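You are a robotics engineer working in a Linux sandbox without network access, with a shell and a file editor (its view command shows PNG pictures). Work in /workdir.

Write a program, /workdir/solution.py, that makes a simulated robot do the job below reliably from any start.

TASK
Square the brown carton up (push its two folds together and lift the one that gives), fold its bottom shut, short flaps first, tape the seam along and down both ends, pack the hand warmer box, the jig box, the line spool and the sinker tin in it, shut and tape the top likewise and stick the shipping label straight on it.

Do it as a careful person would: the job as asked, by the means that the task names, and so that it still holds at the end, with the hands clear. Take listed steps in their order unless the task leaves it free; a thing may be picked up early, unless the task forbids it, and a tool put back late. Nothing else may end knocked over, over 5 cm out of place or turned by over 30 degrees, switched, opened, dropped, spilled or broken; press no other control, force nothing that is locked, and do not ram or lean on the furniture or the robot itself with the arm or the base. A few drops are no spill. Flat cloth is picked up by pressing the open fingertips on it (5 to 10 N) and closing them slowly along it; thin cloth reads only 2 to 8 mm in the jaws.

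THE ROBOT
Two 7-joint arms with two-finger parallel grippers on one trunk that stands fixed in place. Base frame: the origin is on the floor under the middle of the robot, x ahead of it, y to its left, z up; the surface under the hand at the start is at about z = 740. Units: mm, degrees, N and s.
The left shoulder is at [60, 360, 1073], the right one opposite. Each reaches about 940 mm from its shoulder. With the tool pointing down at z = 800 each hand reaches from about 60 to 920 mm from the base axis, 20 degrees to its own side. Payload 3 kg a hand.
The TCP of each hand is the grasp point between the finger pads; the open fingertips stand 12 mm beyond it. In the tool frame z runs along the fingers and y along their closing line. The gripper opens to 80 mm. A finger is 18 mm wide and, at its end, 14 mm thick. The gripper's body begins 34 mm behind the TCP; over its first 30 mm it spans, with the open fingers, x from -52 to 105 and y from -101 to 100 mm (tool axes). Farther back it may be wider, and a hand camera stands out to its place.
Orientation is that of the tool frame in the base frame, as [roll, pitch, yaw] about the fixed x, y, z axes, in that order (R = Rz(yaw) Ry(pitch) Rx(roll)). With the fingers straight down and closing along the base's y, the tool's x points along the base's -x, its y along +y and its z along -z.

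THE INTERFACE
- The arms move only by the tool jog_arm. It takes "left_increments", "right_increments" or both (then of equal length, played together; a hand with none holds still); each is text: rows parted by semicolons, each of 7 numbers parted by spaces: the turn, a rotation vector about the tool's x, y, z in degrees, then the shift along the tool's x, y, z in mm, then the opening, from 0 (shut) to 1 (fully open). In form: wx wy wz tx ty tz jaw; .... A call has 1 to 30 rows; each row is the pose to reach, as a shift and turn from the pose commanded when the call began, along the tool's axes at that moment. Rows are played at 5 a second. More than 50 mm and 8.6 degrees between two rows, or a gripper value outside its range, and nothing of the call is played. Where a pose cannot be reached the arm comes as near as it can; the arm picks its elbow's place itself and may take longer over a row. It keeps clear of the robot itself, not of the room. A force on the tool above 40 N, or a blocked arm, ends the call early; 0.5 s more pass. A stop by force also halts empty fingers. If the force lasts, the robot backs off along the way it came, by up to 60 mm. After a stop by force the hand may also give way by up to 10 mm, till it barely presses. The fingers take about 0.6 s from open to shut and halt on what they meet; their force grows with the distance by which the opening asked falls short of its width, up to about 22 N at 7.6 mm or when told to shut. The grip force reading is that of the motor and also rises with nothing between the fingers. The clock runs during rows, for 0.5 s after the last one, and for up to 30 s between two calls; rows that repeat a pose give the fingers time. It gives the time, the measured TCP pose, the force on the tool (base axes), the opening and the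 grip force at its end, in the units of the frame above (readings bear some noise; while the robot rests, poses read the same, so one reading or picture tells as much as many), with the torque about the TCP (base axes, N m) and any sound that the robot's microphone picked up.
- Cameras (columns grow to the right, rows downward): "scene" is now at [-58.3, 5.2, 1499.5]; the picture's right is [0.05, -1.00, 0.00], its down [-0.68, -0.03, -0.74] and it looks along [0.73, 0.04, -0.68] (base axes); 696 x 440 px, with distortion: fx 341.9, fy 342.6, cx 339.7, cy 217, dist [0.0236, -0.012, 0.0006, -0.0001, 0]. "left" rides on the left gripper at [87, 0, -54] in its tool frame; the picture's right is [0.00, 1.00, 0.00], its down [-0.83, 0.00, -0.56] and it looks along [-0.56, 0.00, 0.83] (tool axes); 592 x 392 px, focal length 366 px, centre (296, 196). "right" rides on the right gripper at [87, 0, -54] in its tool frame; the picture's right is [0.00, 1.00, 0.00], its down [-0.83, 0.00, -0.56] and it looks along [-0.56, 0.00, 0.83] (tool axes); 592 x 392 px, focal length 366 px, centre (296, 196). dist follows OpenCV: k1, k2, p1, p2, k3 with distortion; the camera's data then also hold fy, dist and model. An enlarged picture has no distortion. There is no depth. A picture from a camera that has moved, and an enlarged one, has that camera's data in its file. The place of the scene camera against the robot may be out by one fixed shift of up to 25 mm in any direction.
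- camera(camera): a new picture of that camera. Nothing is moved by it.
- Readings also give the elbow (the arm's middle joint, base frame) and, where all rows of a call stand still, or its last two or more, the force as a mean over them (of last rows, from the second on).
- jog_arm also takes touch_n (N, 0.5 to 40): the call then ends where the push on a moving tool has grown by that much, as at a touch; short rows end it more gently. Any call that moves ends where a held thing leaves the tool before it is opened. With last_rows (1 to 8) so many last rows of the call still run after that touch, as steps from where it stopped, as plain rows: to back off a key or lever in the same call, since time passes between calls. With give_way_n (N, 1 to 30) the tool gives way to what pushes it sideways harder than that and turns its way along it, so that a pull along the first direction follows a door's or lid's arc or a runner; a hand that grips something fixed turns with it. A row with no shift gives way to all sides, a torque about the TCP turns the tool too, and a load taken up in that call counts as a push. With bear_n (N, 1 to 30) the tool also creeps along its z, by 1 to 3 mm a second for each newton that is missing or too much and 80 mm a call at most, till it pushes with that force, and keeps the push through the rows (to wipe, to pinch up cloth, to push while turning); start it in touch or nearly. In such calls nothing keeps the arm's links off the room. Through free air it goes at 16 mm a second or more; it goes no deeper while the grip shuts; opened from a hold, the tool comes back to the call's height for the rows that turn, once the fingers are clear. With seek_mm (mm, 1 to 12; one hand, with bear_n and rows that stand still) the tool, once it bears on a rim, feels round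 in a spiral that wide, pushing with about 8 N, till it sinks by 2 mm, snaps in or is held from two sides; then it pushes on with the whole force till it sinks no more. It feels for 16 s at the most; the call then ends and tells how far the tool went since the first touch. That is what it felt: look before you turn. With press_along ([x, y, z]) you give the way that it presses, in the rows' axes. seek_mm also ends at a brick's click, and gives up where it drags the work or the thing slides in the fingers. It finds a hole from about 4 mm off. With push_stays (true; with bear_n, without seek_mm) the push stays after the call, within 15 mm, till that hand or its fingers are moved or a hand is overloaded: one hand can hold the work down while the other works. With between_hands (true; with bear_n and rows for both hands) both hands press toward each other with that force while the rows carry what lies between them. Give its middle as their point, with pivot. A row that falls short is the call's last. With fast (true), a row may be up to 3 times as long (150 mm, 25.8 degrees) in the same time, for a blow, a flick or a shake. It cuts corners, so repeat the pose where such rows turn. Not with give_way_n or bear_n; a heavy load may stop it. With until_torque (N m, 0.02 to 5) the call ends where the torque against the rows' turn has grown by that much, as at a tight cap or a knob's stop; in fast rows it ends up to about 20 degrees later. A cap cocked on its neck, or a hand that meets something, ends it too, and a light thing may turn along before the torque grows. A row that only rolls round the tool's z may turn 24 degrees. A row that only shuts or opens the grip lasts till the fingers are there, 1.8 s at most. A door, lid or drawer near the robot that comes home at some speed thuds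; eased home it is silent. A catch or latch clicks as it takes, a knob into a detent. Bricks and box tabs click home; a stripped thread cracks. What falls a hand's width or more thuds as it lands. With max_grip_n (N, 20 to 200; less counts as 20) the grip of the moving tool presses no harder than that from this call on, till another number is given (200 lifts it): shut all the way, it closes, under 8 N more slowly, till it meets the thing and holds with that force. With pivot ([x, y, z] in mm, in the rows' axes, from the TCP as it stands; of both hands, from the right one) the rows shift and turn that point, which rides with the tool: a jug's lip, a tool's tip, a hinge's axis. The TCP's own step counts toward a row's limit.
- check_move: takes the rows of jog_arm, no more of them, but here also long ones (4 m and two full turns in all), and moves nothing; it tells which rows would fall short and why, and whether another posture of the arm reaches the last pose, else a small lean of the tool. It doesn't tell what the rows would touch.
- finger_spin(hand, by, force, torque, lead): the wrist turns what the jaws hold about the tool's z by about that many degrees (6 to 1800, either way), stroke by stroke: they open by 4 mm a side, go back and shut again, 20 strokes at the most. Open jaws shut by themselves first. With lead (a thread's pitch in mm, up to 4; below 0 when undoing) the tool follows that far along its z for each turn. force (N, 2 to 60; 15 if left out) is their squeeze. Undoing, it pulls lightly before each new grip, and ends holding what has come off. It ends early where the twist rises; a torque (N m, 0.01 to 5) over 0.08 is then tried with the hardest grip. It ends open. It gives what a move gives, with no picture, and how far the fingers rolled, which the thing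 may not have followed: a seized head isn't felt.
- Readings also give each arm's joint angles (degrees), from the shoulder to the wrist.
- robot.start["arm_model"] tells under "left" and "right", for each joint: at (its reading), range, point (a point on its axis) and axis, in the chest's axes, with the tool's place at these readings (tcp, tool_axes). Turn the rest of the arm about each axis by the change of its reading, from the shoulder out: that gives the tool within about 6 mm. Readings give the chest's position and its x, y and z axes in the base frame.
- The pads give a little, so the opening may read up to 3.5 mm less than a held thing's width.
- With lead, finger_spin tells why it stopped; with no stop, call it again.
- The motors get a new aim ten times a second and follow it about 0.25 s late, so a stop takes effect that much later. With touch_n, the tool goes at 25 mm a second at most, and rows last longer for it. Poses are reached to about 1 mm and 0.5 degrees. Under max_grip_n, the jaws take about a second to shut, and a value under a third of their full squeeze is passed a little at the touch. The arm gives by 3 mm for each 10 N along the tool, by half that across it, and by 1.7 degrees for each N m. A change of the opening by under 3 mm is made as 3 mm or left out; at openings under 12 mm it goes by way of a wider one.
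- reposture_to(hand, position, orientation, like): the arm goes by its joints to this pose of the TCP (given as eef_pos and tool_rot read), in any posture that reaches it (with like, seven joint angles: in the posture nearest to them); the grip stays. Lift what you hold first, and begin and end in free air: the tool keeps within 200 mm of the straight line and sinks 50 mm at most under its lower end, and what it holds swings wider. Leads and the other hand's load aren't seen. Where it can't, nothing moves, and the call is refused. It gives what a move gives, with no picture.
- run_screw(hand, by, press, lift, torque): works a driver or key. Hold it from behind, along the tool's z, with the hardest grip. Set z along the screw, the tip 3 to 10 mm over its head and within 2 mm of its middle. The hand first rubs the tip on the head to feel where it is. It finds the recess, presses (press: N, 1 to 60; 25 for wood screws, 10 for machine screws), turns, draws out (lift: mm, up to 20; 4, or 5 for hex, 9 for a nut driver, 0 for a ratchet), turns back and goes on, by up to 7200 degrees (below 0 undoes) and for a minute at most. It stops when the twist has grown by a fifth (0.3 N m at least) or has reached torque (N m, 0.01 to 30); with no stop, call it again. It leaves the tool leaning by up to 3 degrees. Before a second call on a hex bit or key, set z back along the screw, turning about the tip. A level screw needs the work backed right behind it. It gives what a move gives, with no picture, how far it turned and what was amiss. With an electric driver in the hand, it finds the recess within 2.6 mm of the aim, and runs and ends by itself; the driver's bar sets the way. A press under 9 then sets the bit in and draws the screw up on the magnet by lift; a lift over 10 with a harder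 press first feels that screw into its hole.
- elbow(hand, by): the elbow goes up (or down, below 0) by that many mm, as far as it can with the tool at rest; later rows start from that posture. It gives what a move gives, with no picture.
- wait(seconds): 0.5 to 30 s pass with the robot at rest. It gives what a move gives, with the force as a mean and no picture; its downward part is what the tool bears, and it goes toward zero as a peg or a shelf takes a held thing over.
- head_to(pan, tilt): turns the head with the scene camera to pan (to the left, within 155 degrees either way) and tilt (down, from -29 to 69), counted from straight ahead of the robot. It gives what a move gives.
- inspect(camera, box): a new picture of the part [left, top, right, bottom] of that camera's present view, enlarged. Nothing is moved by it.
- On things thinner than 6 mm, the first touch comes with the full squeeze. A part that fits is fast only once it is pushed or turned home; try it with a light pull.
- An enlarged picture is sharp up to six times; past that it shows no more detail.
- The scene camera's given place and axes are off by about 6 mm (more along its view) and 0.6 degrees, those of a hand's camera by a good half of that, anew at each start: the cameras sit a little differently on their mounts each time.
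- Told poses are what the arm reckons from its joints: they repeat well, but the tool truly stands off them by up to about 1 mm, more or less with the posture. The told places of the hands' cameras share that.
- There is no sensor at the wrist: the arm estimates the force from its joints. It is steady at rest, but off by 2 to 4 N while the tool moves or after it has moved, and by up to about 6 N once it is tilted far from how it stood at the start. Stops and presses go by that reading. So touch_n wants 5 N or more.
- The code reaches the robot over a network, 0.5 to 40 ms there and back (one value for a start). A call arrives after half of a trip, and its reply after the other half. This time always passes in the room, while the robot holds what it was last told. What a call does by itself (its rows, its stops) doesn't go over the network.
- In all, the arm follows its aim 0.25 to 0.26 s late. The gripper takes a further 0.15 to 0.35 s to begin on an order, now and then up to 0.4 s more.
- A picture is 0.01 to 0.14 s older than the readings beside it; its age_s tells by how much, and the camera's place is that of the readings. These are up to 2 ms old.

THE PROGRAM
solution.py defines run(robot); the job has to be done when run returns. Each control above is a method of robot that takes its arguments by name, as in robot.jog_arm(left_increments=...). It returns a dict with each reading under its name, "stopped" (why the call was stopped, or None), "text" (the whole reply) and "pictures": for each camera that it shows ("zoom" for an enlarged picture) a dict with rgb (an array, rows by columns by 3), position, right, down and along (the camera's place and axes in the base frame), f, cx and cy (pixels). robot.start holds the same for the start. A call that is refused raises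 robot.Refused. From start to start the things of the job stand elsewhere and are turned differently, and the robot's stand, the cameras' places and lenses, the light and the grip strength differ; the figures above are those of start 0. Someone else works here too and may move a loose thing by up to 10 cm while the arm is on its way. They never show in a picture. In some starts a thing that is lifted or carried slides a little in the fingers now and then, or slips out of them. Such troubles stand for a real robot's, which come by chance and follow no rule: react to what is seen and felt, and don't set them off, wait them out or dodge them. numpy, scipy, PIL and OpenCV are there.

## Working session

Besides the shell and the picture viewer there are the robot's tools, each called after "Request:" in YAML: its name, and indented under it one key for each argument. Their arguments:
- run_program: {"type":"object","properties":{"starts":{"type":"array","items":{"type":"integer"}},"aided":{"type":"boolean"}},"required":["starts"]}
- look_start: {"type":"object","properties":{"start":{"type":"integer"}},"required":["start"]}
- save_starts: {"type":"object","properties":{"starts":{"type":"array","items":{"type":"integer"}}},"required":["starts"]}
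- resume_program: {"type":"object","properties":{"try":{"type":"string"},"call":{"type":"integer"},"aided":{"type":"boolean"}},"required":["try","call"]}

Start 0 reads:
time: 0.0
left_eef_pos: [555.1, 185.0, 1028.0]
left_tool_rot: [180.0, 0.0, 180.0]
left_contact_force: [0.0, 0.0, 0.0]
left_wrist_torque: [0.0, 0.0, 0.0]
left_finger_gap: 79.9
left_grasp_force: 0.0
left_joint angles: [13.6, -1.1, 5.8, 126.6, 0.1, 54.5, 19.3]
left_elbow: [132.0, 334.0, 1390.8]
right_eef_pos: [562.3, -278.2, 1084.5]
right_tool_rot: [180.0, 0.0, -180.0]
right_contact_force: [0.0, 0.0, 0.0]
right_wrist_torque: [0.0, 0.0, 0.0]
right_finger_gap: 79.9
right_grasp_force: 0.2
right_joint angles: [4.2, -7.2, 4.9, 124.8, 0.7, 62.3, 8.7]
right_elbow: [100.9, -350.0, 1396.8]
chest position: [0.0, -0.1, 1072.9]
chest axes: [[1.0, -0.0002, 0.0], [0.0002, 1.0, 0.0], [0.0, 0.0, 1.0]]
head pan, tilt: [2.8, 42.7]
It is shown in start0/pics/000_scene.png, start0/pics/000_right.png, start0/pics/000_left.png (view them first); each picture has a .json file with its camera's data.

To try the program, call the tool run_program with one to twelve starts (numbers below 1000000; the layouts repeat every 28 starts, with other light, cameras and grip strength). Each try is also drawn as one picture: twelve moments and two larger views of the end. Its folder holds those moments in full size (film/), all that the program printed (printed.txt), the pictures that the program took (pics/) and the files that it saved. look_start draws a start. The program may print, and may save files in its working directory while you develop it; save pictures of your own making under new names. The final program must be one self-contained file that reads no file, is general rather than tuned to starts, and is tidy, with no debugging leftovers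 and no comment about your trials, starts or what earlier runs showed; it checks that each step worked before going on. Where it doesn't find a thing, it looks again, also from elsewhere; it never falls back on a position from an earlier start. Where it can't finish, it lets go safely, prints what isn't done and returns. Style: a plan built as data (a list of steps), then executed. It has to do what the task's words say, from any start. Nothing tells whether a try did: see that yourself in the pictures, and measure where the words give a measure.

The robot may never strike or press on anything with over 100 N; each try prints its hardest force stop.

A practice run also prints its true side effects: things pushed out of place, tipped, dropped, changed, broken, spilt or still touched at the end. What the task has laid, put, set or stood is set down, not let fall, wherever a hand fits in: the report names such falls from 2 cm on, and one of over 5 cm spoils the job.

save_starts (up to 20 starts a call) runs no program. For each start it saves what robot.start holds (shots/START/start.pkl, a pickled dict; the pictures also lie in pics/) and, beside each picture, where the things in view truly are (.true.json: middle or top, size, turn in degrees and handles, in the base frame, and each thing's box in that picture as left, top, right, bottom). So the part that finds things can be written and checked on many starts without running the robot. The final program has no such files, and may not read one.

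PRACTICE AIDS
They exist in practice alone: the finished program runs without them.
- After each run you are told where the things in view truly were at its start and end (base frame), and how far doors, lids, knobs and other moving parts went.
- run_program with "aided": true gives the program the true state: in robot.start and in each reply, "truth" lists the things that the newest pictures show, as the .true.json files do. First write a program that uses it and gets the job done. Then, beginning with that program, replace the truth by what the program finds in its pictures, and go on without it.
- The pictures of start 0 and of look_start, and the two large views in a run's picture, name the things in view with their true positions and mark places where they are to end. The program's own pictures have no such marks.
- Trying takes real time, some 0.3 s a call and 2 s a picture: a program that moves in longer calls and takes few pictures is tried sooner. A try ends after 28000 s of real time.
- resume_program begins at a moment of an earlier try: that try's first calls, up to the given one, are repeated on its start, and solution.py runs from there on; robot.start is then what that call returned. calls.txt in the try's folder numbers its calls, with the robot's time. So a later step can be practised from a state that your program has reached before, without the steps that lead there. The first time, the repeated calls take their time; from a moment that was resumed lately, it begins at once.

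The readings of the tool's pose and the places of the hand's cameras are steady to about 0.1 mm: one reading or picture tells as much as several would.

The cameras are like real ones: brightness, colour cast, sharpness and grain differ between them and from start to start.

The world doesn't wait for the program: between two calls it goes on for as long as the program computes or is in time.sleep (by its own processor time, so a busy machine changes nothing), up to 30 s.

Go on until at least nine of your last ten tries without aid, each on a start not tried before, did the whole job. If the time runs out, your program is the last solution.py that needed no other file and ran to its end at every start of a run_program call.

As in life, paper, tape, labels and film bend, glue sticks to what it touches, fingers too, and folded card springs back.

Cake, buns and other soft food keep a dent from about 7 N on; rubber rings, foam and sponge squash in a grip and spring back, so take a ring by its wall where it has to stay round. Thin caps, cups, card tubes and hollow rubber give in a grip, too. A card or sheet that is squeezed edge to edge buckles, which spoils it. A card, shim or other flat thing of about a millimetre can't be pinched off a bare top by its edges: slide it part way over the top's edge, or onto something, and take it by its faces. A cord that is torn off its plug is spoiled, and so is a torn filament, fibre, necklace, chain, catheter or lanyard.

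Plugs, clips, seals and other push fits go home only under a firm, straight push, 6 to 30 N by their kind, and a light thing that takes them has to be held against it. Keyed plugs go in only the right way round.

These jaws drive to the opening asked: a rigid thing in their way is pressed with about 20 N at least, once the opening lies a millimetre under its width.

```bash
cd /workdir; ls -laR . | head -50; cat start0/pics/*.json; nproc; free -g; python3 -V
```

```text
.:
total 16
drwxr-xr-x  4 agent agent 4096 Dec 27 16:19 .
drwxr-xr-x 22 root  root  4096 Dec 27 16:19 ..
drwxr-xr-x  2 agent agent 4096 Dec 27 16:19 pics
drwxr-xr-x  3 agent agent 4096 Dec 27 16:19 start0

./pics:
total 8
drwxr-xr-x 2 agent agent 4096 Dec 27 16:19 .
drwxr-xr-x 4 agent agent 4096 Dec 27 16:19 ..

./start0:
total 12
drwxr-xr-x 3 agent agent 4096 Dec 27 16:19 .
drwxr-xr-x 4 agent agent 4096 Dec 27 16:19 ..
drwxr-xr-x 2 agent agent 4096 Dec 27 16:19 pics

./start0/pics:
total 1112
drwxr-xr-x 2 agent agent   4096 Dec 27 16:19 .
drwxr-xr-x 3 agent agent   4096 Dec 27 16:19 ..
-rw-r--r-- 1 agent agent    192 Jan  1  1970 000_left.json
-rw-r--r-- 1 agent agent 330090 Jan  1  1970 000_left.png
-rw-r--r-- 1 agent agent    191 Jan  1  1970 000_right.json
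-rw-r--r-- 1 agent agent 369762 Jan  1  1970 000_right.png
-rw-r--r-- 1 agent agent    271 Jan  1  1970 000_scene.json
-rw-r--r-- 1 agent agent 411367 Jan  1  1970 000_scene.png
{"position": [468.4, 184.5, 1080.4], "right": [-0.0001, 1.0, 0.0007], "down": [0.8271, -0.0004, 0.562], "along": [0.562, 0.0006, -0.8271], "f": 366.3, "cx": 296.0, "cy": 196.0, "age_s": 0.019}{"position": [475.1, -278.2, 1138.3], "right": [0.0, 1.0, 0.0006], "down": [0.8273, -0.0003, 0.5618], "along": [0.5618, 0.0005, -0.8273], "f": 366.3, "cx": 296.0, "cy": 196.0, "age_s": 0.036}{"position": [-58.3, 5.2, 1499.5], "right": [0.0492, -0.9988, 0.0], "down": [-0.677, -0.0333, -0.7352], "along": [0.7343, 0.0361, -0.6778], "f": 341.9, "cx": 339.7, "cy": 217.0, "fy": 342.6, "dist": [0.0236, -0.012, 0.0006, -0.0001, 0], "model": "radial", "age_s": 0.027}2
               total        used        free      shared  buff/cache   available
Mem:               3           0           3           0           0           3
Swap:              0           0           0
Python 3.13.15
```

View /workdir/start0/pics/000_scene.png

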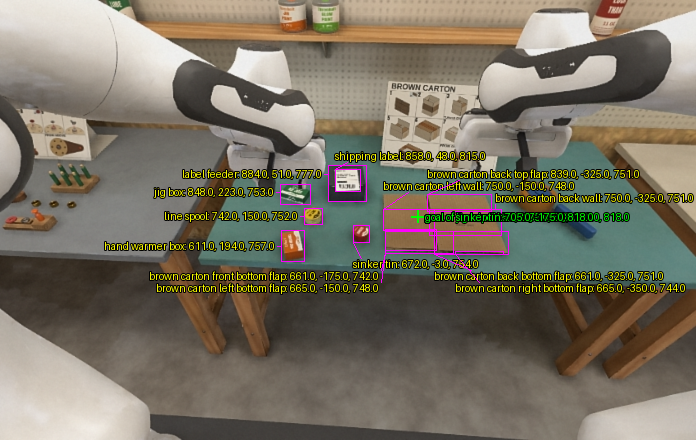

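View /workdir/start0/pics/000_left.png

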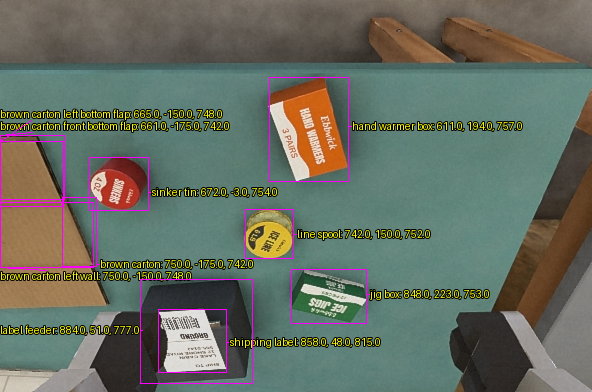

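View /workdir/start0/pics/000_right.png

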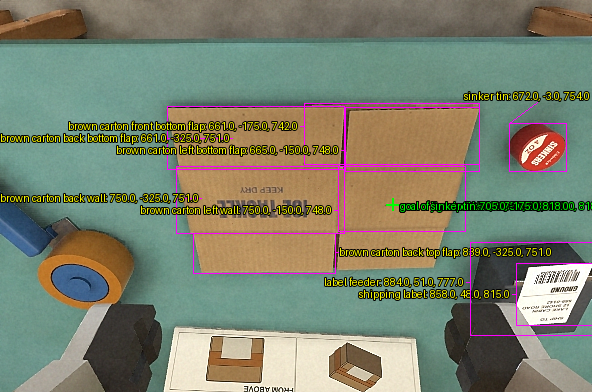

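Request:
save_starts:
  starts: [0,1,2,3,4,5,6,7,8,9,10,11,12,13]

```text
shots/0: start.pkl, pics/000_scene.true.json, pics/000_right.true.json, pics/000_left.true.json
shots/1: start.pkl, pics/000_scene.true.json, pics/000_right.true.json, pics/000_left.true.json
shots/2: start.pkl, pics/000_scene.true.json, pics/000_right.true.json, pics/000_left.true.json
shots/3: start.pkl, pics/000_scene.true.json, pics/000_right.true.json, pics/000_left.true.json
shots/4: start.pkl, pics/000_scene.true.json, pics/000_right.true.json, pics/000_left.true.json
shots/5: start.pkl, pics/000_scene.true.json, pics/000_right.true.json, pics/000_left.true.json
shots/6: start.pkl, pics/000_scene.true.json, pics/000_right.true.json, pics/000_left.true.json
shots/7: start.pkl, pics/000_scene.true.json, pics/000_right.true.json, pics/000_left.true.json
shots/8: start.pkl, pics/000_scene.true.json, pics/000_right.true.json, pics/000_left.true.json
shots/9: start.pkl, pics/000_scene.true.json, pics/000_right.true.json, pics/000_left.true.json
shots/10: start.pkl, pics/000_scene.true.json, pics/000_right.true.json, pics/000_left.true.json
shots/11: start.pkl, pics/000_scene.true.json, pics/000_right.true.json, pics/000_left.true.json
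shots/12: start.pkl, pics/000_scene.true.json, pics/000_right.true.json, pics/000_left.true.json
shots/13: start.pkl, pics/000_scene.true.json, pics/000_right.true.json, pics/000_left.true.json
```

Request:
look_start:
  start: 1

```text
time: 0.0
left_eef_pos: [564.4, 222.8, 993.3]
left_tool_rot: [-180.0, 0.0, 180.0]
left_contact_force: [0.0, 0.0, 0.0]
left_wrist_torque: [0.0, 0.0, 0.0]
left_finger_gap: 79.9
left_grasp_force: 0.0
left_joint angles: [9.1, 1.3, 6.1, 129.3, -0.2, 49.5, 15.3]
left_elbow: [147.1, 336.9, 1387.1]
right_eef_pos: [584.1, -302.8, 995.7]
right_tool_rot: [180.0, 0.1, 179.9]
right_contact_force: [0.0, 0.0, 0.0]
right_wrist_torque: [0.0, 0.0, 0.0]
right_finger_gap: 79.9
right_grasp_force: 0.0
right_joint angles: [4.9, 1.7, 1.4, 128.3, 0.0, 49.9, 6.3]
right_elbow: [151.1, -350.0, 1385.9]
chest position: [0.1, 0.1, 1072.8]
chest axes: [[1.0, -0.0002, 0.0], [0.0002, 1.0, 0.0], [0.0, 0.0, 1.0]]
head pan, tilt: [3.2, 45.7]
pictures: runs/002_start1/pics/000_scene.png, runs/002_start1/pics/000_right.png, runs/002_start1/pics/000_left.png
```

```bash
cd /workdir; python3 -c "
import json,pickle
for c in ['scene','right','left']:
    d=json.load(open(f'shots/0/pics/000_{c}.true.json'))
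    print(c)
    if isinstance(d,dict):
        for k,v in d.items(): print(k,v)
    else:
        for t in d: print(t)
s=pickle.load(open('shots/0/start.pkl','rb'))
for k,v in s.items():
    if k!='pictures': print(k,v)
print({k:list(v.keys()) for k,v in s['pictures'].items()})
"; pip list 2>/dev/null
```

```text
scene
time_s 0.0
things [{'name': 'brown carton', 'centre': [750.0, -175.0, 742.0], 'size': [200.0, 101.0, 4.0], 'yaw': -90.0, 'tilt': 0, 'foot_top_z': [740.0, 743.0]}, {'name': 'hand warmer box', 'centre': [611.0, 194.0, 757.0], 'size': [80.0, 52.0, 34.0], 'yaw': 17.0, 'tilt': 0, 'foot_top_z': [740.0, 774.0], 'box': [281, 230, 304, 261]}, {'name': 'brown carton inside', 'top': [705.0, -175.0, 818.0], 'size': [188.0, 138.0], 'yaw': -90.0}, {'name': 'jig box', 'centre': [848.0, 223.0, 753.0], 'size': [85.0, 50.0, 26.0], 'yaw': -110.0, 'tilt': 0, 'foot_top_z': [740.0, 766.0], 'box': [280, 184, 310, 204]}, {'name': 'line spool', 'centre': [742.0, 150.0, 752.0], 'size': [54.0, 54.0, 24.0], 'yaw': -27.0, 'tilt': 0, 'foot_top_z': [740.0, 764.0], 'box': [304, 208, 322, 224]}, {'name': 'sinker tin', 'centre': [672.0, -3.0, 754.0], 'size': [49.0, 49.0, 28.0], 'yaw': -27.0, 'tilt': 0, 'foot_top_z': [740.0, 768.0], 'box': [353, 225, 369, 242]}, {'name': 'shipping label', 'centre': [858.0, 48.0, 815.0], 'size': [76.0, 114.0, 0.0], 'yaw': -84.0, 'tilt': 0, 'foot_top_z': [814.0, 816.0], 'box': [335, 169, 360, 191]}, {'name': 'brown carton back bottom flap', 'centre': [661.0, -325.0, 751.0], 'handles': [[631.0, -357.0, 751.0]], 'moves': 'turns', 'axis': [0.0, -1.0, 0.0], 'pivot': [699.0, -325.0, 751.0], 'now': 0.0, 'shut_open': [90.0, 0.0], 'box': [434, 231, 508, 254]}, {'name': 'brown carton right bottom flap', 'centre': [665.0, -350.0, 744.0], 'handles': [[635.0, -326.0, 744.0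]], 'moves': 'turns', 'axis': [0.0, 1.0, -0.03], 'pivot': [703.0, -350.0, 744.0], 'now': -0.0, 'shut_open': [90.0, 0.0], 'box': [455, 251, 503, 254]}, {'name': 'brown carton front bottom flap', 'centre': [661.0, -175.0, 742.0], 'handles': [[631.0, -143.0, 742.0]], 'moves': 'turns', 'axis': [0.0, 1.0, 0.0], 'pivot': [699.0, -175.0, 742.0], 'now': 0.0, 'shut_open': [90.0, 0.0], 'box': [385, 231, 453, 253]}, {'name': 'brown carton left bottom flap', 'centre': [665.0, -150.0, 748.0], 'handles': [[635.0, -174.0, 749.0]], 'moves': 'turns', 'axis': [0.0, -1.0, 0.03], 'pivot': [703.0, -150.0, 748.0], 'now': 0.0, 'shut_open': [90.0, 0.0], 'box': [385, 229, 436, 250]}, {'name': 'brown carton back wall', 'centre': [750.0, -325.0, 751.0], 'moves': 'turns', 'axis': [-1.0, 0.0, 0.0], 'pivot': [750.0, -425.0, 749.0], 'now': 178.0, 'shut_open': [90.0, 0.0], 'box': [429, 209, 501, 235]}, {'name': 'brown carton left wall', 'centre': [750.0, -150.0, 748.0], 'moves': 'turns', 'axis': [-1.0, 0.0, 0.0], 'pivot': [750.0, -225.0, 749.0], 'now': 2.0, 'shut_open': [90.0, 0.0], 'box': [383, 209, 434, 230]}, {'name': 'brown carton back top flap', 'centre': [839.0, -325.0, 751.0], 'handles': [[869.0, -325.0, 751.0]], 'moves': 'turns', 'axis': [0.0, 1.0, 0.0], 'pivot': [801.0, -325.0, 751.0], 'now': 0.0, 'shut_open': [90.0, 0.0], 'box': [427, 194, 491, 211]}, {'name': 'label feeder', 'centre': [884.0, 51.0, 777.0], 'size': [120.0, 118.0, 75.0], 'yaw': -84.0, 'tilt': 0, 'foot_top_z': [740.0, 815.0], 'box': [328, 165, 366, 201]}]
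right
time_s 0.0
things [{'name': 'brown carton', 'centre': [750.0, -175.0, 742.0], 'size': [200.0, 101.0, 4.0], 'yaw': -90.0, 'tilt': 0, 'foot_top_z': [740.0, 743.0]}, {'name': 'hand warmer box', 'centre': [611.0, 194.0, 757.0], 'size': [80.0, 52.0, 34.0], 'yaw': 17.0, 'tilt': 0, 'foot_top_z': [740.0, 774.0]}, {'name': 'brown carton inside', 'top': [705.0, -175.0, 818.0], 'size': [188.0, 138.0], 'yaw': -90.0}, {'name': 'jig box', 'centre': [848.0, 223.0, 753.0], 'size': [85.0, 50.0, 26.0], 'yaw': -110.0, 'tilt': 0, 'foot_top_z': [740.0, 766.0]}, {'name': 'line spool', 'centre': [742.0, 150.0, 752.0], 'size': [54.0, 54.0, 24.0], 'yaw': -27.0, 'tilt': 0, 'foot_top_z': [740.0, 764.0]}, {'name': 'sinker tin', 'centre': [672.0, -3.0, 754.0], 'size': [49.0, 49.0, 28.0], 'yaw': -27.0, 'tilt': 0, 'foot_top_z': [740.0, 768.0], 'box': [509, 123, 566, 171]}, {'name': 'shipping label', 'centre': [858.0, 48.0, 815.0], 'size': [76.0, 114.0, 0.0], 'yaw': -84.0, 'tilt': 0, 'foot_top_z': [814.0, 816.0], 'box': [516, 263, 592, 325]}, {'name': 'brown carton back bottom flap', 'centre': [661.0, -325.0, 751.0], 'handles': [[631.0, -357.0, 751.0]], 'moves': 'turns', 'axis': [0.0, -1.0, 0.0], 'pivot': [699.0, -325.0, 751.0], 'now': 0.0, 'shut_open': [90.0, 0.0], 'box': [167, 106, 344, 169]}, {'name': 'brown carton right bottom flap', 'centre': [665.0, -350.0, 744.0], 'handles': [[635.0, -326.0, 744.0]], 'moves': 'turns', 'axis': [0.0, 1.0, -0.03], 'pivot': [703.0, -350.0, 744.0], 'now': -0.0, 'shut_open': [90.0, 0.0]}, {'name': 'brown carton front bottom flap', 'centre': [661.0, -175.0, 742.0], 'handles': [[631.0, -143.0, 742.0]], 'moves': 'turns', 'axis': [0.0, 1.0, 0.0], 'pivot': [699.0, -175.0, 742.0], 'now': 0.0, 'shut_open': [90.0, 0.0], 'box': [304, 103, 479, 164]}, {'name': 'brown carton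 left bottom flap', 'centre': [665.0, -150.0, 748.0], 'handles': [[635.0, -174.0, 749.0]], 'moves': 'turns', 'axis': [0.0, -1.0, 0.03], 'pivot': [703.0, -150.0, 748.0], 'now': 0.0, 'shut_open': [90.0, 0.0], 'box': [345, 107, 479, 171]}, {'name': 'brown carton back wall', 'centre': [750.0, -325.0, 751.0], 'moves': 'turns', 'axis': [-1.0, 0.0, 0.0], 'pivot': [750.0, -425.0, 749.0], 'now': 178.0, 'shut_open': [90.0, 0.0], 'box': [176, 166, 344, 233]}, {'name': 'brown carton left wall', 'centre': [750.0, -150.0, 748.0], 'moves': 'turns', 'axis': [-1.0, 0.0, 0.0], 'pivot': [750.0, -225.0, 749.0], 'now': 2.0, 'shut_open': [90.0, 0.0], 'box': [338, 166, 465, 231]}, {'name': 'brown carton back top flap', 'centre': [839.0, -325.0, 751.0], 'handles': [[869.0, -325.0, 751.0]], 'moves': 'turns', 'axis': [0.0, 1.0, 0.0], 'pivot': [801.0, -325.0, 751.0], 'now': 0.0, 'shut_open': [90.0, 0.0], 'box': [193, 233, 335, 273]}, {'name': 'label feeder', 'centre': [884.0, 51.0, 777.0], 'size': [120.0, 118.0, 75.0], 'yaw': -84.0, 'tilt': 0, 'foot_top_z': [740.0, 815.0], 'box': [470, 242, 592, 335]}]
left
time_s 0.0
things [{'name': 'brown carton', 'centre': [750.0, -175.0, 742.0], 'size': [200.0, 101.0, 4.0], 'yaw': -90.0, 'tilt': 0, 'foot_top_z': [740.0, 743.0], 'box': [62, 197, 96, 266]}, {'name': 'hand warmer box', 'centre': [611.0, 194.0, 757.0], 'size': [80.0, 52.0, 34.0], 'yaw': 17.0, 'tilt': 0, 'foot_top_z': [740.0, 774.0], 'box': [269, 77, 348, 181]}, {'name': 'brown carton inside', 'top': [705.0, -175.0, 818.0], 'size': [188.0, 138.0], 'yaw': -90.0}, {'name': 'jig box', 'centre': [848.0, 223.0, 753.0], 'size': [85.0, 50.0, 26.0], 'yaw': -110.0, 'tilt': 0, 'foot_top_z': [740.0, 766.0], 'box': [291, 269, 366, 323]}, {'name': 'line spool', 'centre': [742.0, 150.0, 752.0], 'size': [54.0, 54.0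, 24.0], 'yaw': -27.0, 'tilt': 0, 'foot_top_z': [740.0, 764.0], 'box': [245, 209, 293, 258]}, {'name': 'sinker tin', 'centre': [672.0, -3.0, 754.0], 'size': [49.0, 49.0, 28.0], 'yaw': -27.0, 'tilt': 0, 'foot_top_z': [740.0, 768.0], 'box': [89, 157, 148, 210]}, {'name': 'shipping label', 'centre': [858.0, 48.0, 815.0], 'size': [76.0, 114.0, 0.0], 'yaw': -84.0, 'tilt': 0, 'foot_top_z': [814.0, 816.0], 'box': [158, 309, 226, 372]}, {'name': 'brown carton back bottom flap', 'centre': [661.0, -325.0, 751.0], 'handles': [[631.0, -357.0, 751.0]], 'moves': 'turns', 'axis': [0.0, -1.0, 0.0], 'pivot': [699.0, -325.0, 751.0], 'now': 0.0, 'shut_open': [90.0, 0.0]}, {'name': 'brown carton right bottom flap', 'centre': [665.0, -350.0, 744.0], 'handles': [[635.0, -326.0, 744.0]], 'moves': 'turns', 'axis': [0.0, 1.0, -0.03], 'pivot': [703.0, -350.0, 744.0], 'now': -0.0, 'shut_open': [90.0, 0.0]}, {'name': 'brown carton front bottom flap', 'centre': [661.0, -175.0, 742.0], 'handles': [[631.0, -143.0, 742.0]], 'moves': 'turns', 'axis': [0.0, 1.0, 0.0], 'pivot': [699.0, -175.0, 742.0], 'now': 0.0, 'shut_open': [90.0, 0.0], 'box': [0, 135, 64, 199]}, {'name': 'brown carton left bottom flap', 'centre': [665.0, -150.0, 748.0], 'handles': [[635.0, -174.0, 749.0]], 'moves': 'turns', 'axis': [0.0, -1.0, 0.03], 'pivot': [703.0, -150.0, 748.0], 'now': 0.0, 'shut_open': [90.0, 0.0], 'box': [0, 141, 63, 206]}, {'name': 'brown carton back wall', 'centre': [750.0, -325.0, 751.0], 'moves': 'turns', 'axis': [-1.0, 0.0, 0.0], 'pivot': [750.0, -425.0, 749.0], 'now': 178.0, 'shut_open': [90.0, 0.0]}, {'name': 'brown carton left wall', 'centre': [750.0, -150.0, 748.0], 'moves': 'turns', 'axis': [-1.0, 0.0, 0.0], 'pivot': [750.0, -225.0, 749.0], 'now': 2.0, 'shut_open': [90.0, 0.0], 'box': [0, 202, 93, 267]},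 {'name': 'brown carton back top flap', 'centre': [839.0, -325.0, 751.0], 'handles': [[869.0, -325.0, 751.0]], 'moves': 'turns', 'axis': [0.0, 1.0, 0.0], 'pivot': [801.0, -325.0, 751.0], 'now': 0.0, 'shut_open': [90.0, 0.0]}, {'name': 'label feeder', 'centre': [884.0, 51.0, 777.0], 'size': [120.0, 118.0, 75.0], 'yaw': -84.0, 'tilt': 0, 'foot_top_z': [740.0, 815.0], 'box': [140, 279, 252, 383]}]
stopped None
text time: 0.0
left_eef_pos: [555.1, 185.0, 1028.0]
left_tool_rot: [180.0, 0.0, 180.0]
left_contact_force: [0.0, 0.0, 0.0]
left_wrist_torque: [0.0, 0.0, 0.0]
left_finger_gap: 79.9
left_grasp_force: 0.0
left_joint angles: [13.6, -1.1, 5.8, 126.6, 0.1, 54.5, 19.3]
left_elbow: [132.0, 334.0, 1390.8]
right_eef_pos: [562.3, -278.2, 1084.5]
right_tool_rot: [180.0, 0.0, -180.0]
right_contact_force: [0.0, 0.0, 0.0]
right_wrist_torque: [0.0, 0.0, 0.0]
right_finger_gap: 79.9
right_grasp_force: 0.2
right_joint angles: [4.2, -7.2, 4.9, 124.8, 0.7, 62.3, 8.7]
right_elbow: [100.9, -350.0, 1396.8]
chest position: [0.0, -0.1, 1072.9]
chest axes: [[1.0, -0.0002, 0.0], [0.0002, 1.0, 0.0], [0.0, 0.0, 1.0]]
head pan, tilt: [2.8, 42.7]
time 0.0
left_eef_pos [555.1, 185.0, 1028.0]
left_tool_rot [180.0, 0.0, 180.0]
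left_contact_force [0.0, 0.0, 0.0]
left_wrist_torque [0.0, 0.0, 0.0]
left_finger_gap 79.9
left_grasp_force 0.0
left_joint angles [13.6, -1.1, 5.8, 126.6, 0.1, 54.5, 19.3]
left_elbow [132.0, 334.0, 1390.8]
right_eef_pos [562.3, -278.2, 1084.5]
right_tool_rot [180.0, 0.0, -180.0]
right_contact_force [0.0, 0.0, 0.0]
right_wrist_torque [0.0, 0.0, 0.0]
right_finger_gap 79.9
right_grasp_force 0.2
right_joint angles [4.2, -7.2, 4.9, 124.8, 0.7, 62.3, 8.7]
right_elbow [100.9, -350.0, 1396.8]
chest position [0.0, -0.1, 1072.9]
chest axes [[1.0, -0.0002, 0.0], [0.0002, 1.0, 0.0], [0.0, 0.0, 1.0]]
head pan, tilt [2.8, 42.7]
arm_model {'left': {'at': [13.64, -1.12, 5.77, 126.58, 0.13, 54.53, 19.33], 'range': [[-164.0, 164.0], [-99.0, 99.0], [-164.0, 164.0], [6.0, 174.0], [-164.0, 164.0], [-33.0, 179.0], [-209.0, 119.0]], 'point': [[60.0, 360.0, 0.0], [60.0, 360.0, 0.0], [54.0, 361.5, 315.9], [131.8, 334.0, 317.5], [472.0, 214.5, 161.9], [472.0, 214.5, 161.9], [555.1, 185.3, 55.0]], 'axis': [[0.0, 0.0, -1.0], [0.2359, 0.9718, 0.0], [0.019, -0.0046, -0.9998], [0.3324, 0.9431, 0.002], [-0.7686, 0.2696, 0.5802], [0.3311, 0.9436, 0.0001], [-0.0002, -0.0001, 1.0]], 'slides': [False, False, False, False, False, False, False], 'tcp': [555.1, 185.3, -45.0], 'tool_axes': [[-1.0, 0.0002, -0.0002], [0.0002, 1.0, 0.0001], [0.0002, 0.0001, -1.0]]}, 'right': {'at': [4.17, -7.2, 4.9, 124.83, 0.69, 62.33, 8.73], 'range': [[-164.0, 164.0], [-99.0, 99.0], [-164.0, 164.0], [6.0, 174.0], [-164.0, 164.0], [-33.0, 179.0], [-209.0, 119.0]], 'point': [[60.0, -360.0, 0.0], [60.0, -360.0, 0.0], [20.5, -362.9, 313.5], [101.3, -349.9, 323.8], [475.2, -291.6, 218.6], [475.2, -291.6, 218.6], [562.2, -278.3, 111.6]], 'axis': [[0.0, 0.0, 1.0], [-0.0727, 0.9974, 0.0], [-0.1249, -0.0091, 0.9921], [-0.157, 0.9875, -0.0107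], [0.8755, 0.1341, -0.4642], [-0.1514, 0.9885, 0.0], [0.0002, 0.0, -1.0]], 'slides': [False, False, False, False, False, False, False], 'tcp': [562.3, -278.3, 11.6], 'tool_axes': [[-1.0, 0.0003, -0.0002], [0.0003, 1.0, 0.0], [0.0002, 0.0, -1.0]]}}
{'scene': ['position', 'right', 'down', 'along', 'f', 'cx', 'cy', 'fy', 'dist', 'model', 'age_s', 'rgb'], 'right': ['position', 'right', 'down', 'along', 'f', 'cx', 'cy', 'age_s', 'rgb'], 'left': ['position', 'right', 'down', 'along', 'f', 'cx', 'cy', 'age_s', 'rgb']}
```

View /workdir/runs/002_start1/pics/000_scene.png

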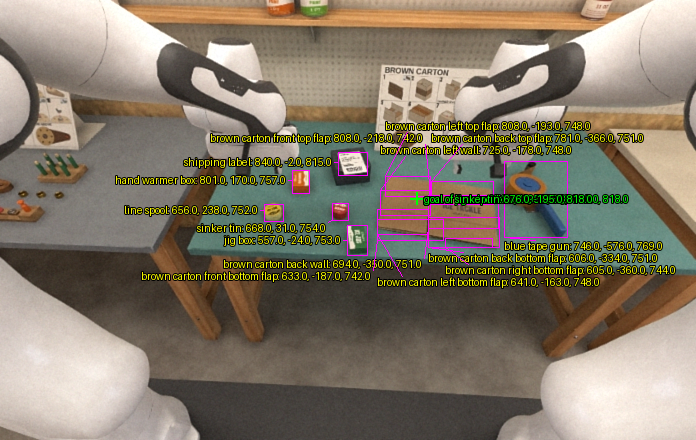

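Request:
save_starts:
  starts: [14,15,16,17,18,19,20,21,22,23,24,25,26,27]

```text
shots/14: start.pkl, pics/000_scene.true.json, pics/000_right.true.json, pics/000_left.true.json
shots/15: start.pkl, pics/000_scene.true.json, pics/000_right.true.json, pics/000_left.true.json
shots/16: start.pkl, pics/000_scene.true.json, pics/000_right.true.json, pics/000_left.true.json
shots/17: start.pkl, pics/000_scene.true.json, pics/000_right.true.json, pics/000_left.true.json
shots/18: start.pkl, pics/000_scene.true.json, pics/000_right.true.json, pics/000_left.true.json
shots/19: start.pkl, pics/000_scene.true.json, pics/000_right.true.json, pics/000_left.true.json
shots/20: start.pkl, pics/000_scene.true.json, pics/000_right.true.json, pics/000_left.true.json
shots/21: start.pkl, pics/000_scene.true.json, pics/000_right.true.json, pics/000_left.true.json
shots/22: start.pkl, pics/000_scene.true.json, pics/000_right.true.json, pics/000_left.true.json
shots/23: start.pkl, pics/000_scene.true.json, pics/000_right.true.json, pics/000_left.true.json
shots/24: start.pkl, pics/000_scene.true.json, pics/000_right.true.json, pics/000_left.true.json
shots/25: start.pkl, pics/000_scene.true.json, pics/000_right.true.json, pics/000_left.true.json
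shots/26: start.pkl, pics/000_scene.true.json, pics/000_right.true.json, pics/000_left.true.json
shots/27: start.pkl, pics/000_scene.true.json, pics/000_right.true.json, pics/000_left.true.json
```

```bash
cd /workdir; cat > tab.py <<'E'
import json,pickle,sys
names=['brown carton','brown carton inside','blue tape gun','label feeder','shipping label','hand warmer box','jig box','line spool','sinker tin']
allk={}
for s in range(28):
    T={}
    for c in ['scene','right','left']:
        try: d=json.load(open(f'shots/{s}/pics/000_{c}.true.json'))
        except: continue
        for t in d['things']: T[t['name']]=t
    allk[s]=T
seen=set()
for s,T in allk.items(): seen|=set(T)
print(seen)
for n in sorted(seen):
    if 'flap' in n or 'wall' in n: continue
    print(n)
    for s,T in allk.items():
        if n in T:
            t=T[n]; print('  ',s,t.get('centre',t.get('top')),t.get('size'),t.get('yaw'),t.get('handles',''))
E
python3 tab.py
```

```text
{'line spool', 'brown carton left bottom flap', 'brown carton left top flap', 'brown carton front bottom flap', 'brown carton inside', 'brown carton back top flap', 'brown carton left wall', 'brown carton back bottom flap', 'label feeder', 'brown carton front top flap', 'shipping label', 'hand warmer box', 'blue tape gun', 'jig box', 'brown carton right bottom flap', 'brown carton', 'sinker tin', 'brown carton back wall'}
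blue tape gun
   1 [746.0, -576.0, 769.0] [307.0, 125.0, 58.0] 4.0 [[654.0, -600.0, 769.0]]
   4 [808.0, -571.0, 769.0] [307.0, 125.0, 58.0] 33.0 [[739.0, -636.0, 769.0]]
   6 [749.0, -461.0, 769.0] [307.0, 125.0, 58.0] 6.0 [[658.0, -488.0, 769.0]]
   12 [807.0, -558.0, 769.0] [307.0, 125.0, 58.0] 16.0 [[722.0, -600.0, 769.0]]
   13 [731.0, -538.0, 769.0] [307.0, 125.0, 58.0] -6.0 [[636.0, -545.0, 769.0]]
   16 [743.0, -542.0, 769.0] [307.0, 125.0, 58.0] 32.0 [[673.0, -606.0, 769.0]]
   18 [661.0, -571.0, 769.0] [307.0, 125.0, 58.0] 15.0 [[575.0, -612.0, 769.0]]
   19 [727.0, -494.0, 769.0] [307.0, 125.0, 58.0] 1.0 [[634.0, -514.0, 769.0]]
   23 [683.0, -571.0, 769.0] [307.0, 125.0, 58.0] 23.0 [[604.0, -623.0, 769.0]]
brown carton
   0 [750.0, -175.0, 742.0] [200.0, 101.0, 4.0] -90.0 
   2 [700.0, -175.0, 742.0] [200.0, 101.0, 4.0] -90.0 
   3 [680.0, -193.0, 742.0] [200.0, 101.0, 4.0] -91.0 
   7 [700.0, -175.0, 742.0] [200.0, 101.0, 4.0] -90.0 
   8 [650.0, -275.0, 742.0] [200.0, 101.0, 4.0] -90.0 
   9 [650.0, -175.0, 742.0] [200.0, 101.0, 4.0] -90.0 
   10 [650.0, -125.0, 742.0] [200.0, 101.0, 4.0] -90.0 
   11 [700.0, -275.0, 742.0] [200.0, 101.0, 4.0] -90.0 
   12 [700.0, -175.0, 742.0] [200.0, 101.0, 4.0] -90.0 
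   13 [700.0, -125.0, 742.0] [200.0, 101.0, 4.0] -90.0 
   14 [698.0, -166.0, 742.0] [200.0, 101.0, 4.0] -85.0 
   15 [700.0, -125.0, 742.0] [200.0, 101.0, 4.0] -90.0 
   16 [661.0, -128.0, 742.0] [200.0, 101.0, 4.0] -94.0 
   17 [650.0, -275.0, 742.0] [200.0, 101.0, 4.0] -90.0 
   18 [577.0, -214.0, 742.0] [200.0, 101.0, 4.0] -88.0 
   20 [600.0, -225.0, 742.0] [200.0, 101.0, 4.0] -90.0 
   21 [700.0, -125.0, 742.0] [200.0, 101.0, 4.0] -90.0 
   22 [700.0, -225.0, 742.0] [200.0, 101.0, 4.0] -90.0 
   23 [650.0, -225.0, 742.0] [200.0, 101.0, 4.0] -90.0 
   24 [700.0, -125.0, 742.0] [200.0, 101.0, 4.0] -90.0 
   25 [650.0, -225.0, 742.0] [200.0, 101.0, 4.0] -90.0 
   26 [650.0, -225.0, 742.0] [200.0, 101.0, 4.0] -90.0 
   27 [650.0, -125.0, 742.0] [200.0, 101.0, 4.0] -90.0 
brown carton inside
   0 [705.0, -175.0, 818.0] [188.0, 138.0] -90.0 
   1 [676.0, -195.0, 818.0] [188.0, 138.0] -100.0 
   2 [655.0, -175.0, 818.0] [188.0, 138.0] -90.0 
   3 [635.0, -192.0, 818.0] [188.0, 138.0] -91.0 
   4 [655.0, -225.0, 818.0] [188.0, 138.0] -90.0 
   5 [655.0, -275.0, 818.0] [188.0, 138.0] -90.0 
   6 [655.0, -125.0, 818.0] [188.0, 138.0] -90.0 
   7 [655.0, -175.0, 818.0] [188.0, 138.0] -90.0 
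   8 [605.0, -275.0, 818.0] [188.0, 138.0] -90.0 
   9 [605.0, -175.0, 818.0] [188.0, 138.0] -90.0 
   10 [605.0, -125.0, 818.0] [188.0, 138.0] -90.0 
   11 [655.0, -275.0, 818.0] [188.0, 138.0] -90.0 
   12 [655.0, -175.0, 818.0] [188.0, 138.0] -90.0 
   13 [655.0, -125.0, 818.0] [188.0, 138.0] -90.0 
   14 [654.0, -171.0, 818.0] [188.0, 138.0] -85.0 
   15 [655.0, -125.0, 818.0] [188.0, 138.0] -90.0 
   16 [617.0, -125.0, 818.0] [188.0, 138.0] -94.0 
   17 [605.0, -275.0, 818.0] [188.0, 138.0] -90.0 
   18 [532.0, -216.0, 818.0] [188.0, 138.0] -88.0 
   19 [605.0, -125.0, 818.0] [188.0, 138.0] -90.0 
   20 [555.0, -225.0, 818.0] [188.0, 138.0] -90.0 
   21 [655.0, -125.0, 818.0] [188.0, 138.0] -90.0 
   22 [655.0, -225.0, 818.0] [188.0, 138.0] -90.0 
   23 [605.0, -225.0, 818.0] [188.0, 138.0] -90.0 
   24 [655.0, -125.0, 818.0] [188.0, 138.0] -90.0 
   25 [605.0, -225.0, 818.0] [188.0, 138.0] -90.0 
   26 [605.0, -225.0, 818.0] [188.0, 138.0] -90.0 
   27 [605.0, -125.0, 818.0] [188.0, 138.0] -90.0 
hand warmer box
   0 [611.0, 194.0, 757.0] [80.0, 52.0, 34.0] 17.0 
   1 [801.0, 170.0, 757.0] [80.0, 52.0, 34.0] 7.0 
   2 [741.0, 0.0, 757.0] [80.0, 52.0, 34.0] -15.0 
   3 [614.0, -12.0, 757.0] [80.0, 52.0, 34.0] -22.0 
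   4 [580.0, 122.0, 757.0] [80.0, 52.0, 34.0] 11.0 
   5 [671.0, 143.0, 757.0] [80.0, 52.0, 34.0] 179.0 
   6 [706.0, 147.0, 757.0] [80.0, 52.0, 34.0] -56.0 
   7 [740.0, -1.0, 757.0] [80.0, 52.0, 34.0] -17.0 
   8 [679.0, -59.0, 757.0] [80.0, 52.0, 34.0] 100.0 
   9 [673.0, 60.0, 757.0] [80.0, 52.0, 34.0] -105.0 
   10 [586.0, 55.0, 757.0] [80.0, 52.0, 34.0] -170.0 
   11 [611.0, 73.0, 757.0] [80.0, 52.0, 34.0] 1.0 
   12 [683.0, 18.0, 757.0] [80.0, 52.0, 34.0] -171.0 
   13 [728.0, 46.0, 757.0] [80.0, 52.0, 34.0] -140.0 
   14 [609.0, 2.0, 757.0] [80.0, 52.0, 34.0] 73.0 
   15 [614.0, 36.0, 757.0] [80.0, 52.0, 34.0] -102.0 
   16 [726.0, 51.0, 757.0] [80.0, 52.0, 34.0] 23.0 
   17 [680.0, 5.0, 757.0] [80.0, 52.0, 34.0] -10.0 
   18 [748.0, 114.0, 757.0] [80.0, 52.0, 34.0] -139.0 
   19 [650.0, 74.0, 757.0] [80.0, 52.0, 34.0] -63.0 
   20 [644.0, 13.0, 757.0] [80.0, 52.0, 34.0] -117.0 
   21 [655.0, 124.0, 757.0] [80.0, 52.0, 34.0] 45.0 
   22 [690.0, 24.0, 757.0] [80.0, 52.0, 34.0] -68.0 
   23 [616.0, -62.0, 757.0] [80.0, 52.0, 34.0] -77.0 
   24 [691.0, 70.0, 757.0] [80.0, 52.0, 34.0] 82.0 
   25 [687.0, 31.0, 757.0] [80.0, 52.0, 34.0] -14.0 
   26 [541.0, 37.0, 757.0] [80.0, 52.0, 34.0] 82.0 
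   27 [675.0, 42.0, 757.0] [80.0, 52.0, 34.0] 176.0 
jig box
   0 [848.0, 223.0, 753.0] [85.0, 50.0, 26.0] -110.0 
   1 [557.0, -24.0, 753.0] [85.0, 50.0, 26.0] -173.0 
   2 [578.0, -2.0, 753.0] [85.0, 50.0, 26.0] -20.0 
   3 [824.0, 158.0, 753.0] [85.0, 50.0, 26.0] -8.0 
   4 [649.0, -49.0, 753.0] [85.0, 50.0, 26.0] -124.0 
   5 [562.0, -116.0, 753.0] [85.0, 50.0, 26.0] -97.0 
   6 [605.0, 282.0, 753.0] [85.0, 50.0, 26.0] 141.0 
   7 [606.0, 30.0, 753.0] [85.0, 50.0, 26.0] -114.0 
   8 [522.0, -41.0, 753.0] [85.0, 50.0, 26.0] -115.0 
   9 [550.0, 235.0, 753.0] [85.0, 50.0, 26.0] 85.0 
   10 [756.0, 296.0, 753.0] [85.0, 50.0, 26.0] 80.0 
   11 [726.0, -76.0, 753.0] [85.0, 50.0, 26.0] 175.0 
   12 [566.0, -10.0, 753.0] [85.0, 50.0, 26.0] -88.0 
   13 [605.0, 95.0, 753.0] [85.0, 50.0, 26.0] -9.0 
   14 [492.0, 48.0, 753.0] [85.0, 50.0, 26.0] -170.0 
   15 [608.0, 190.0, 753.0] [85.0, 50.0, 26.0] -160.0 
   16 [682.0, 162.0, 753.0] [85.0, 50.0, 26.0] -63.0 
   17 [527.0, -56.0, 753.0] [85.0, 50.0, 26.0] -78.0 
   18 [548.0, 1.0, 753.0] [85.0, 50.0, 26.0] -70.0 
   19 [537.0, 93.0, 753.0] [85.0, 50.0, 26.0] 72.0 
   20 [534.0, 169.0, 753.0] [85.0, 50.0, 26.0] 1.0 
   21 [666.0, 28.0, 753.0] [85.0, 50.0, 26.0] 3.0 
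   22 [582.0, 2.0, 753.0] [85.0, 50.0, 26.0] -64.0 
   23 [682.0, 49.0, 753.0] [85.0, 50.0, 26.0] -4.0 
   24 [596.0, 176.0, 753.0] [85.0, 50.0, 26.0] 173.0 
   25 [529.0, -49.0, 753.0] [85.0, 50.0, 26.0] 86.0 
   26 [514.0, -87.0, 753.0] [85.0, 50.0, 26.0] -20.0 
   27 [544.0, 34.0, 753.0] [85.0, 50.0, 26.0] 88.0 
label feeder
   0 [884.0, 51.0, 777.0] [120.0, 118.0, 75.0] -84.0 
   4 [865.0, -24.0, 777.0] [120.0, 118.0, 75.0] -77.0 
   7 [871.0, 102.0, 777.0] [120.0, 118.0, 75.0] -96.0 
   8 [822.0, -91.0, 777.0] [120.0, 118.0, 75.0] -93.0 
   14 [744.0, 98.0, 777.0] [120.0, 118.0, 75.0] -112.0 
   19 [820.0, 119.0, 777.0] [120.0, 118.0, 75.0] -121.0 
   20 [795.0, -53.0, 777.0] [120.0, 118.0, 75.0] -64.0 
   21 [821.0, 87.0, 777.0] [120.0, 118.0, 75.0] -100.0 
   22 [881.0, -4.0, 777.0] [120.0, 118.0, 75.0] -75.0 
   23 [838.0, -38.0, 777.0] [120.0, 118.0, 75.0] -96.0 
   25 [844.0, 0.0, 777.0] [120.0, 118.0, 75.0] -81.0 
   26 [770.0, 100.0, 777.0] [120.0, 118.0, 75.0] -55.0 
   27 [826.0, 122.0, 777.0] [120.0, 118.0, 75.0] -105.0 
line spool
   0 [742.0, 150.0, 752.0] [54.0, 54.0, 24.0] -27.0 
   1 [656.0, 238.0, 752.0] [54.0, 54.0, 24.0] -60.0 
   2 [732.0, 141.0, 752.0] [54.0, 54.0, 24.0] 130.0 
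   3 [620.0, 108.0, 752.0] [54.0, 54.0, 24.0] -127.0 
   4 [784.0, 137.0, 752.0] [54.0, 54.0, 24.0] 129.0 
   5 [578.0, 75.0, 752.0] [54.0, 54.0, 24.0] 61.0 
   6 [577.0, 178.0, 752.0] [54.0, 54.0, 24.0] -171.0 
   7 [702.0, 122.0, 752.0] [54.0, 54.0, 24.0] -131.0 
   8 [749.0, 35.0, 752.0] [54.0, 54.0, 24.0] -80.0 
   9 [563.0, 113.0, 752.0] [54.0, 54.0, 24.0] 64.0 
   10 [704.0, 166.0, 752.0] [54.0, 54.0, 24.0] 14.0 
   11 [584.0, -88.0, 752.0] [54.0, 54.0, 24.0] 121.0 
   12 [615.0, 132.0, 752.0] [54.0, 54.0, 24.0] 141.0 
   13 [735.0, 255.0, 752.0] [54.0, 54.0, 24.0] 15.0 
   14 [489.0, 226.0, 752.0] [54.0, 54.0, 24.0] -120.0 
   15 [590.0, 301.0, 752.0] [54.0, 54.0, 24.0] -114.0 
   16 [579.0, 145.0, 752.0] [54.0, 54.0, 24.0] -45.0 
   17 [608.0, -93.0, 752.0] [54.0, 54.0, 24.0] 11.0 
   18 [508.0, 196.0, 752.0] [54.0, 54.0, 24.0] -27.0 
   19 [499.0, 245.0, 752.0] [54.0, 54.0, 24.0] -159.0 
   20 [480.0, -43.0, 752.0] [54.0, 54.0, 24.0] 157.0 
   21 [575.0, 276.0, 752.0] [54.0, 54.0, 24.0] 67.0 
   22 [627.0, 182.0, 752.0] [54.0, 54.0, 24.0] 156.0 
   23 [528.0, -35.0, 752.0] [54.0, 54.0, 24.0] 67.0 
   24 [637.0, 269.0, 752.0] [54.0, 54.0, 24.0] -166.0 
   25 [629.0, 149.0, 752.0] [54.0, 54.0, 24.0] 80.0 
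   26 [627.0, 211.0, 752.0] [54.0, 54.0, 24.0] 9.0 
   27 [620.0, 134.0, 752.0] [54.0, 54.0, 24.0] -84.0 
shipping label
   0 [858.0, 48.0, 815.0] [76.0, 114.0, 0.0] -84.0 
   1 [840.0, -2.0, 815.0] [76.0, 114.0, 0.0] -76.0 
   2 [880.0, 47.0, 815.0] [76.0, 114.0, 0.0] -60.0 
   3 [887.0, 15.0, 815.0] [76.0, 114.0, 0.0] -76.0 
   4 [839.0, -30.0, 815.0] [76.0, 114.0, 0.0] -77.0 
   5 [878.0, -162.0, 815.0] [76.0, 114.0, 0.0] -89.0 
   6 [851.0, 89.0, 815.0] [76.0, 114.0, 0.0] -100.0 
   7 [845.0, 104.0, 815.0] [76.0, 114.0, 0.0] -96.0 
   8 [796.0, -90.0, 815.0] [76.0, 114.0, 0.0] -93.0 
   9 [809.0, 31.0, 815.0] [76.0, 114.0, 0.0] -112.0 
   10 [792.0, 116.0, 815.0] [76.0, 114.0, 0.0] -82.0 
   11 [831.0, 5.0, 815.0] [76.0, 114.0, 0.0] -95.0 
   12 [871.0, 37.0, 815.0] [76.0, 114.0, 0.0] -123.0 
   13 [833.0, 136.0, 815.0] [76.0, 114.0, 0.0] -96.0 
   14 [720.0, 108.0, 815.0] [76.0, 114.0, 0.0] -112.0 
   15 [840.0, 55.0, 815.0] [76.0, 114.0, 0.0] -66.0 
   16 [851.0, 141.0, 815.0] [76.0, 114.0, 0.0] -108.0 
   17 [824.0, -81.0, 815.0] [76.0, 114.0, 0.0] -104.0 
   18 [770.0, -32.0, 815.0] [76.0, 114.0, 0.0] -81.0 
   19 [798.0, 132.0, 815.0] [76.0, 114.0, 0.0] -121.0 
   20 [771.0, -64.0, 815.0] [76.0, 114.0, 0.0] -64.0 
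   21 [795.0, 92.0, 815.0] [76.0, 114.0, 0.0] -100.0 
   22 [856.0, -11.0, 815.0] [76.0, 114.0, 0.0] -75.0 
   23 [812.0, -35.0, 815.0] [76.0, 114.0, 0.0] -96.0 
   24 [877.0, 53.0, 815.0] [76.0, 114.0, 0.0] -110.0 
   25 [818.0, -4.0, 815.0] [76.0, 114.0, 0.0] -81.0 
   26 [748.0, 86.0, 815.0] [76.0, 114.0, 0.0] -55.0 
   27 [801.0, 129.0, 815.0] [76.0, 114.0, 0.0] -105.0 
sinker tin
   0 [672.0, -3.0, 754.0] [49.0, 49.0, 28.0] -27.0 
   1 [668.0, 31.0, 754.0] [49.0, 49.0, 28.0] 74.0 
   2 [624.0, 101.0, 754.0] [49.0, 49.0, 28.0] -124.0 
   3 [564.0, 214.0, 754.0] [49.0, 49.0, 28.0] -3.0 
   4 [675.0, 191.0, 754.0] [49.0, 49.0, 28.0] 10.0 
   5 [748.0, -6.0, 754.0] [49.0, 49.0, 28.0] 147.0 
   6 [710.0, 272.0, 754.0] [49.0, 49.0, 28.0] -8.0 
   7 [656.0, 227.0, 754.0] [49.0, 49.0, 28.0] 165.0 
   8 [522.0, 67.0, 754.0] [49.0, 49.0, 28.0] -108.0 
   9 [751.0, 188.0, 754.0] [49.0, 49.0, 28.0] -66.0 
   10 [532.0, 143.0, 754.0] [49.0, 49.0, 28.0] 32.0 
   11 [700.0, 13.0, 754.0] [49.0, 49.0, 28.0] -162.0 
   12 [811.0, 192.0, 754.0] [49.0, 49.0, 28.0] 108.0 
   13 [602.0, 243.0, 754.0] [49.0, 49.0, 28.0] 167.0 
   14 [618.0, 207.0, 754.0] [49.0, 49.0, 28.0] 88.0 
   15 [768.0, 291.0, 754.0] [49.0, 49.0, 28.0] 5.0 
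   16 [678.0, 290.0, 754.0] [49.0, 49.0, 28.0] 6.0 
   17 [553.0, 138.0, 754.0] [49.0, 49.0, 28.0] -57.0 
   18 [584.0, 105.0, 754.0] [49.0, 49.0, 28.0] -165.0 
   19 [600.0, 209.0, 754.0] [49.0, 49.0, 28.0] -42.0 
   20 [630.0, 121.0, 754.0] [49.0, 49.0, 28.0] 55.0 
   21 [688.0, 278.0, 754.0] [49.0, 49.0, 28.0] -10.0 
   22 [737.0, 165.0, 754.0] [49.0, 49.0, 28.0] -68.0 
   23 [561.0, 111.0, 754.0] [49.0, 49.0, 28.0] 53.0 
   24 [747.0, 210.0, 754.0] [49.0, 49.0, 28.0] -57.0 
   25 [641.0, -85.0, 754.0] [49.0, 49.0, 28.0] -7.0 
   26 [638.0, -79.0, 754.0] [49.0, 49.0, 28.0] 121.0 
   27 [605.0, 306.0, 754.0] [49.0, 49.0, 28.0] 86.0 
```

```bash
cd /workdir; mkdir -p dev; cat > dev/base.py <<'E'
import numpy as np, math, pickle
from scipy.spatial.transform import Rotation as Rot
import cv2
def A(*v): return np.array(v,float)
def unit(v):
    v=np.asarray(v,float); return v/np.linalg.norm(v)
def rot(axis,deg): return Rot.from_rotvec(unit(axis)*math.radians(deg)).as_matrix()
def frame(z,y=None,x=None):
    z=unit(z)
    if y is not None:
        y=np.asarray(y,float); y=unit(y-z*(y@z)); x=np.cross(y,z)
    else:
        x=np.asarray(x,float); x=unit(x-z*(x@z)); y=np.cross(z,x)
    return np.column_stack([x,y,z])
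DOWN=frame([0,0,-1],[0,1,0])
class Bot:
    def __init__(s,robot):
        s.r=robot; s.last=robot.start; s.cmd={}; s.jaw={}
        for h in ('left','right'):
            s.cmd[h]=s.pose(h); s.jaw[h]=min(1,s.last[h+'_finger_gap']/80)
    def pose(s,h):
        return A(*s.last[h+'_eef_pos']),Rot.from_euler('xyz',s.last[h+'_tool_rot'],degrees=True).as_matrix()
    def path(s,h,wps,step=45,turn=8):
        p,R=s.cmd[h]; j=s.jaw[h]; out=[]
        for w in wps:
            p1=p if w[0] is None else A(*w[0]); R1=R if len(w)<2 or w[1] is None else w[1]; j=j if len(w)<3 or w[2] is None else w[2]
            rv=Rot.from_matrix(R.T@R1).as_rotvec()
            n=max(1,math.ceil(np.linalg.norm(p1-p)/step),math.ceil(math.degrees(np.linalg.norm(rv))/turn))
            for i in range(1,n+1): out.append((p+(p1-p)*i/n,R@Rot.from_rotvec(rv*i/n).as_matrix(),j))
            p,R=p1,R1
        return out
    def play(s,rows,**kw):
        n=max(len(v) for v in rows.values())
        rows={h:v+[v[-1]]*(n-len(v)) for h,v in rows.items()}
        for i in range(0,n,30):
            args={}
            for h,v in rows.items():
                p0,R0=s.cmd[h]
                args[h+'_increments']='; '.join(' '.join('%.3f'%x for x in [*np.degrees(Rot.from_matrix(R0.T@R).as_rotvec()),*(R0.T@(p-p0)),j]) for p,R,j in v[i:i+30])
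            s.last=s.r.jog_arm(**args,**kw)
            for h,v in rows.items():
                p,R,j=v[i:i+30][-1]; s.cmd[h]=(p,R); s.jaw[h]=j
            if s.last['stopped']:
                print('STOP',s.last['stopped'])
                for h in rows: s.cmd[h]=s.pose(h)
                break
        return s.last
    def move(s,h,*wps,step=45,turn=8,**kw):
        return s.play({h:s.path(h,wps,step,turn)},**kw)
    def look(s,h,target,dist,zdir,xdir):
        """put hand camera at dist from the target, looking along zdir"""
        pass
E
cat > dev/look1.py <<'E'
def run(robot):
    b=Bot(robot)
    print(robot.start.keys())
    r=b.play({'left':b.path('left',[([450,450,1150],)]),'right':b.path('right',[([450,-600,1150],)])})
    print(r['text']); print(r.keys(), r['pictures'].keys())
    r=robot.head_to(pan=-12,tilt=35); print(r['text'])
    r=robot.camera(camera='scene'); print(r['text'])
    r=robot.inspect(camera='scene',box=[290,100,450,230]); print(r['text'])
    r=robot.inspect(camera='scene',box=[420,200,580,330])
    # right hand looks at the tape gun
    b.move('right',([700,-560,1000],))
    robot.camera(camera='right')
    # look at the sheet
    R=frame([1,0,-0.1],x=[0,0,-1])
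    b.move('right',([750,-300,1050],rot([0,1,0],-25)@DOWN))
    robot.camera(camera='right')
    r=robot.inspect(camera='right',box=[140,150,460,392])
    print(r['text'])
E
cat dev/base.py dev/look1.py > solution.py
```

```text
(no output)
```

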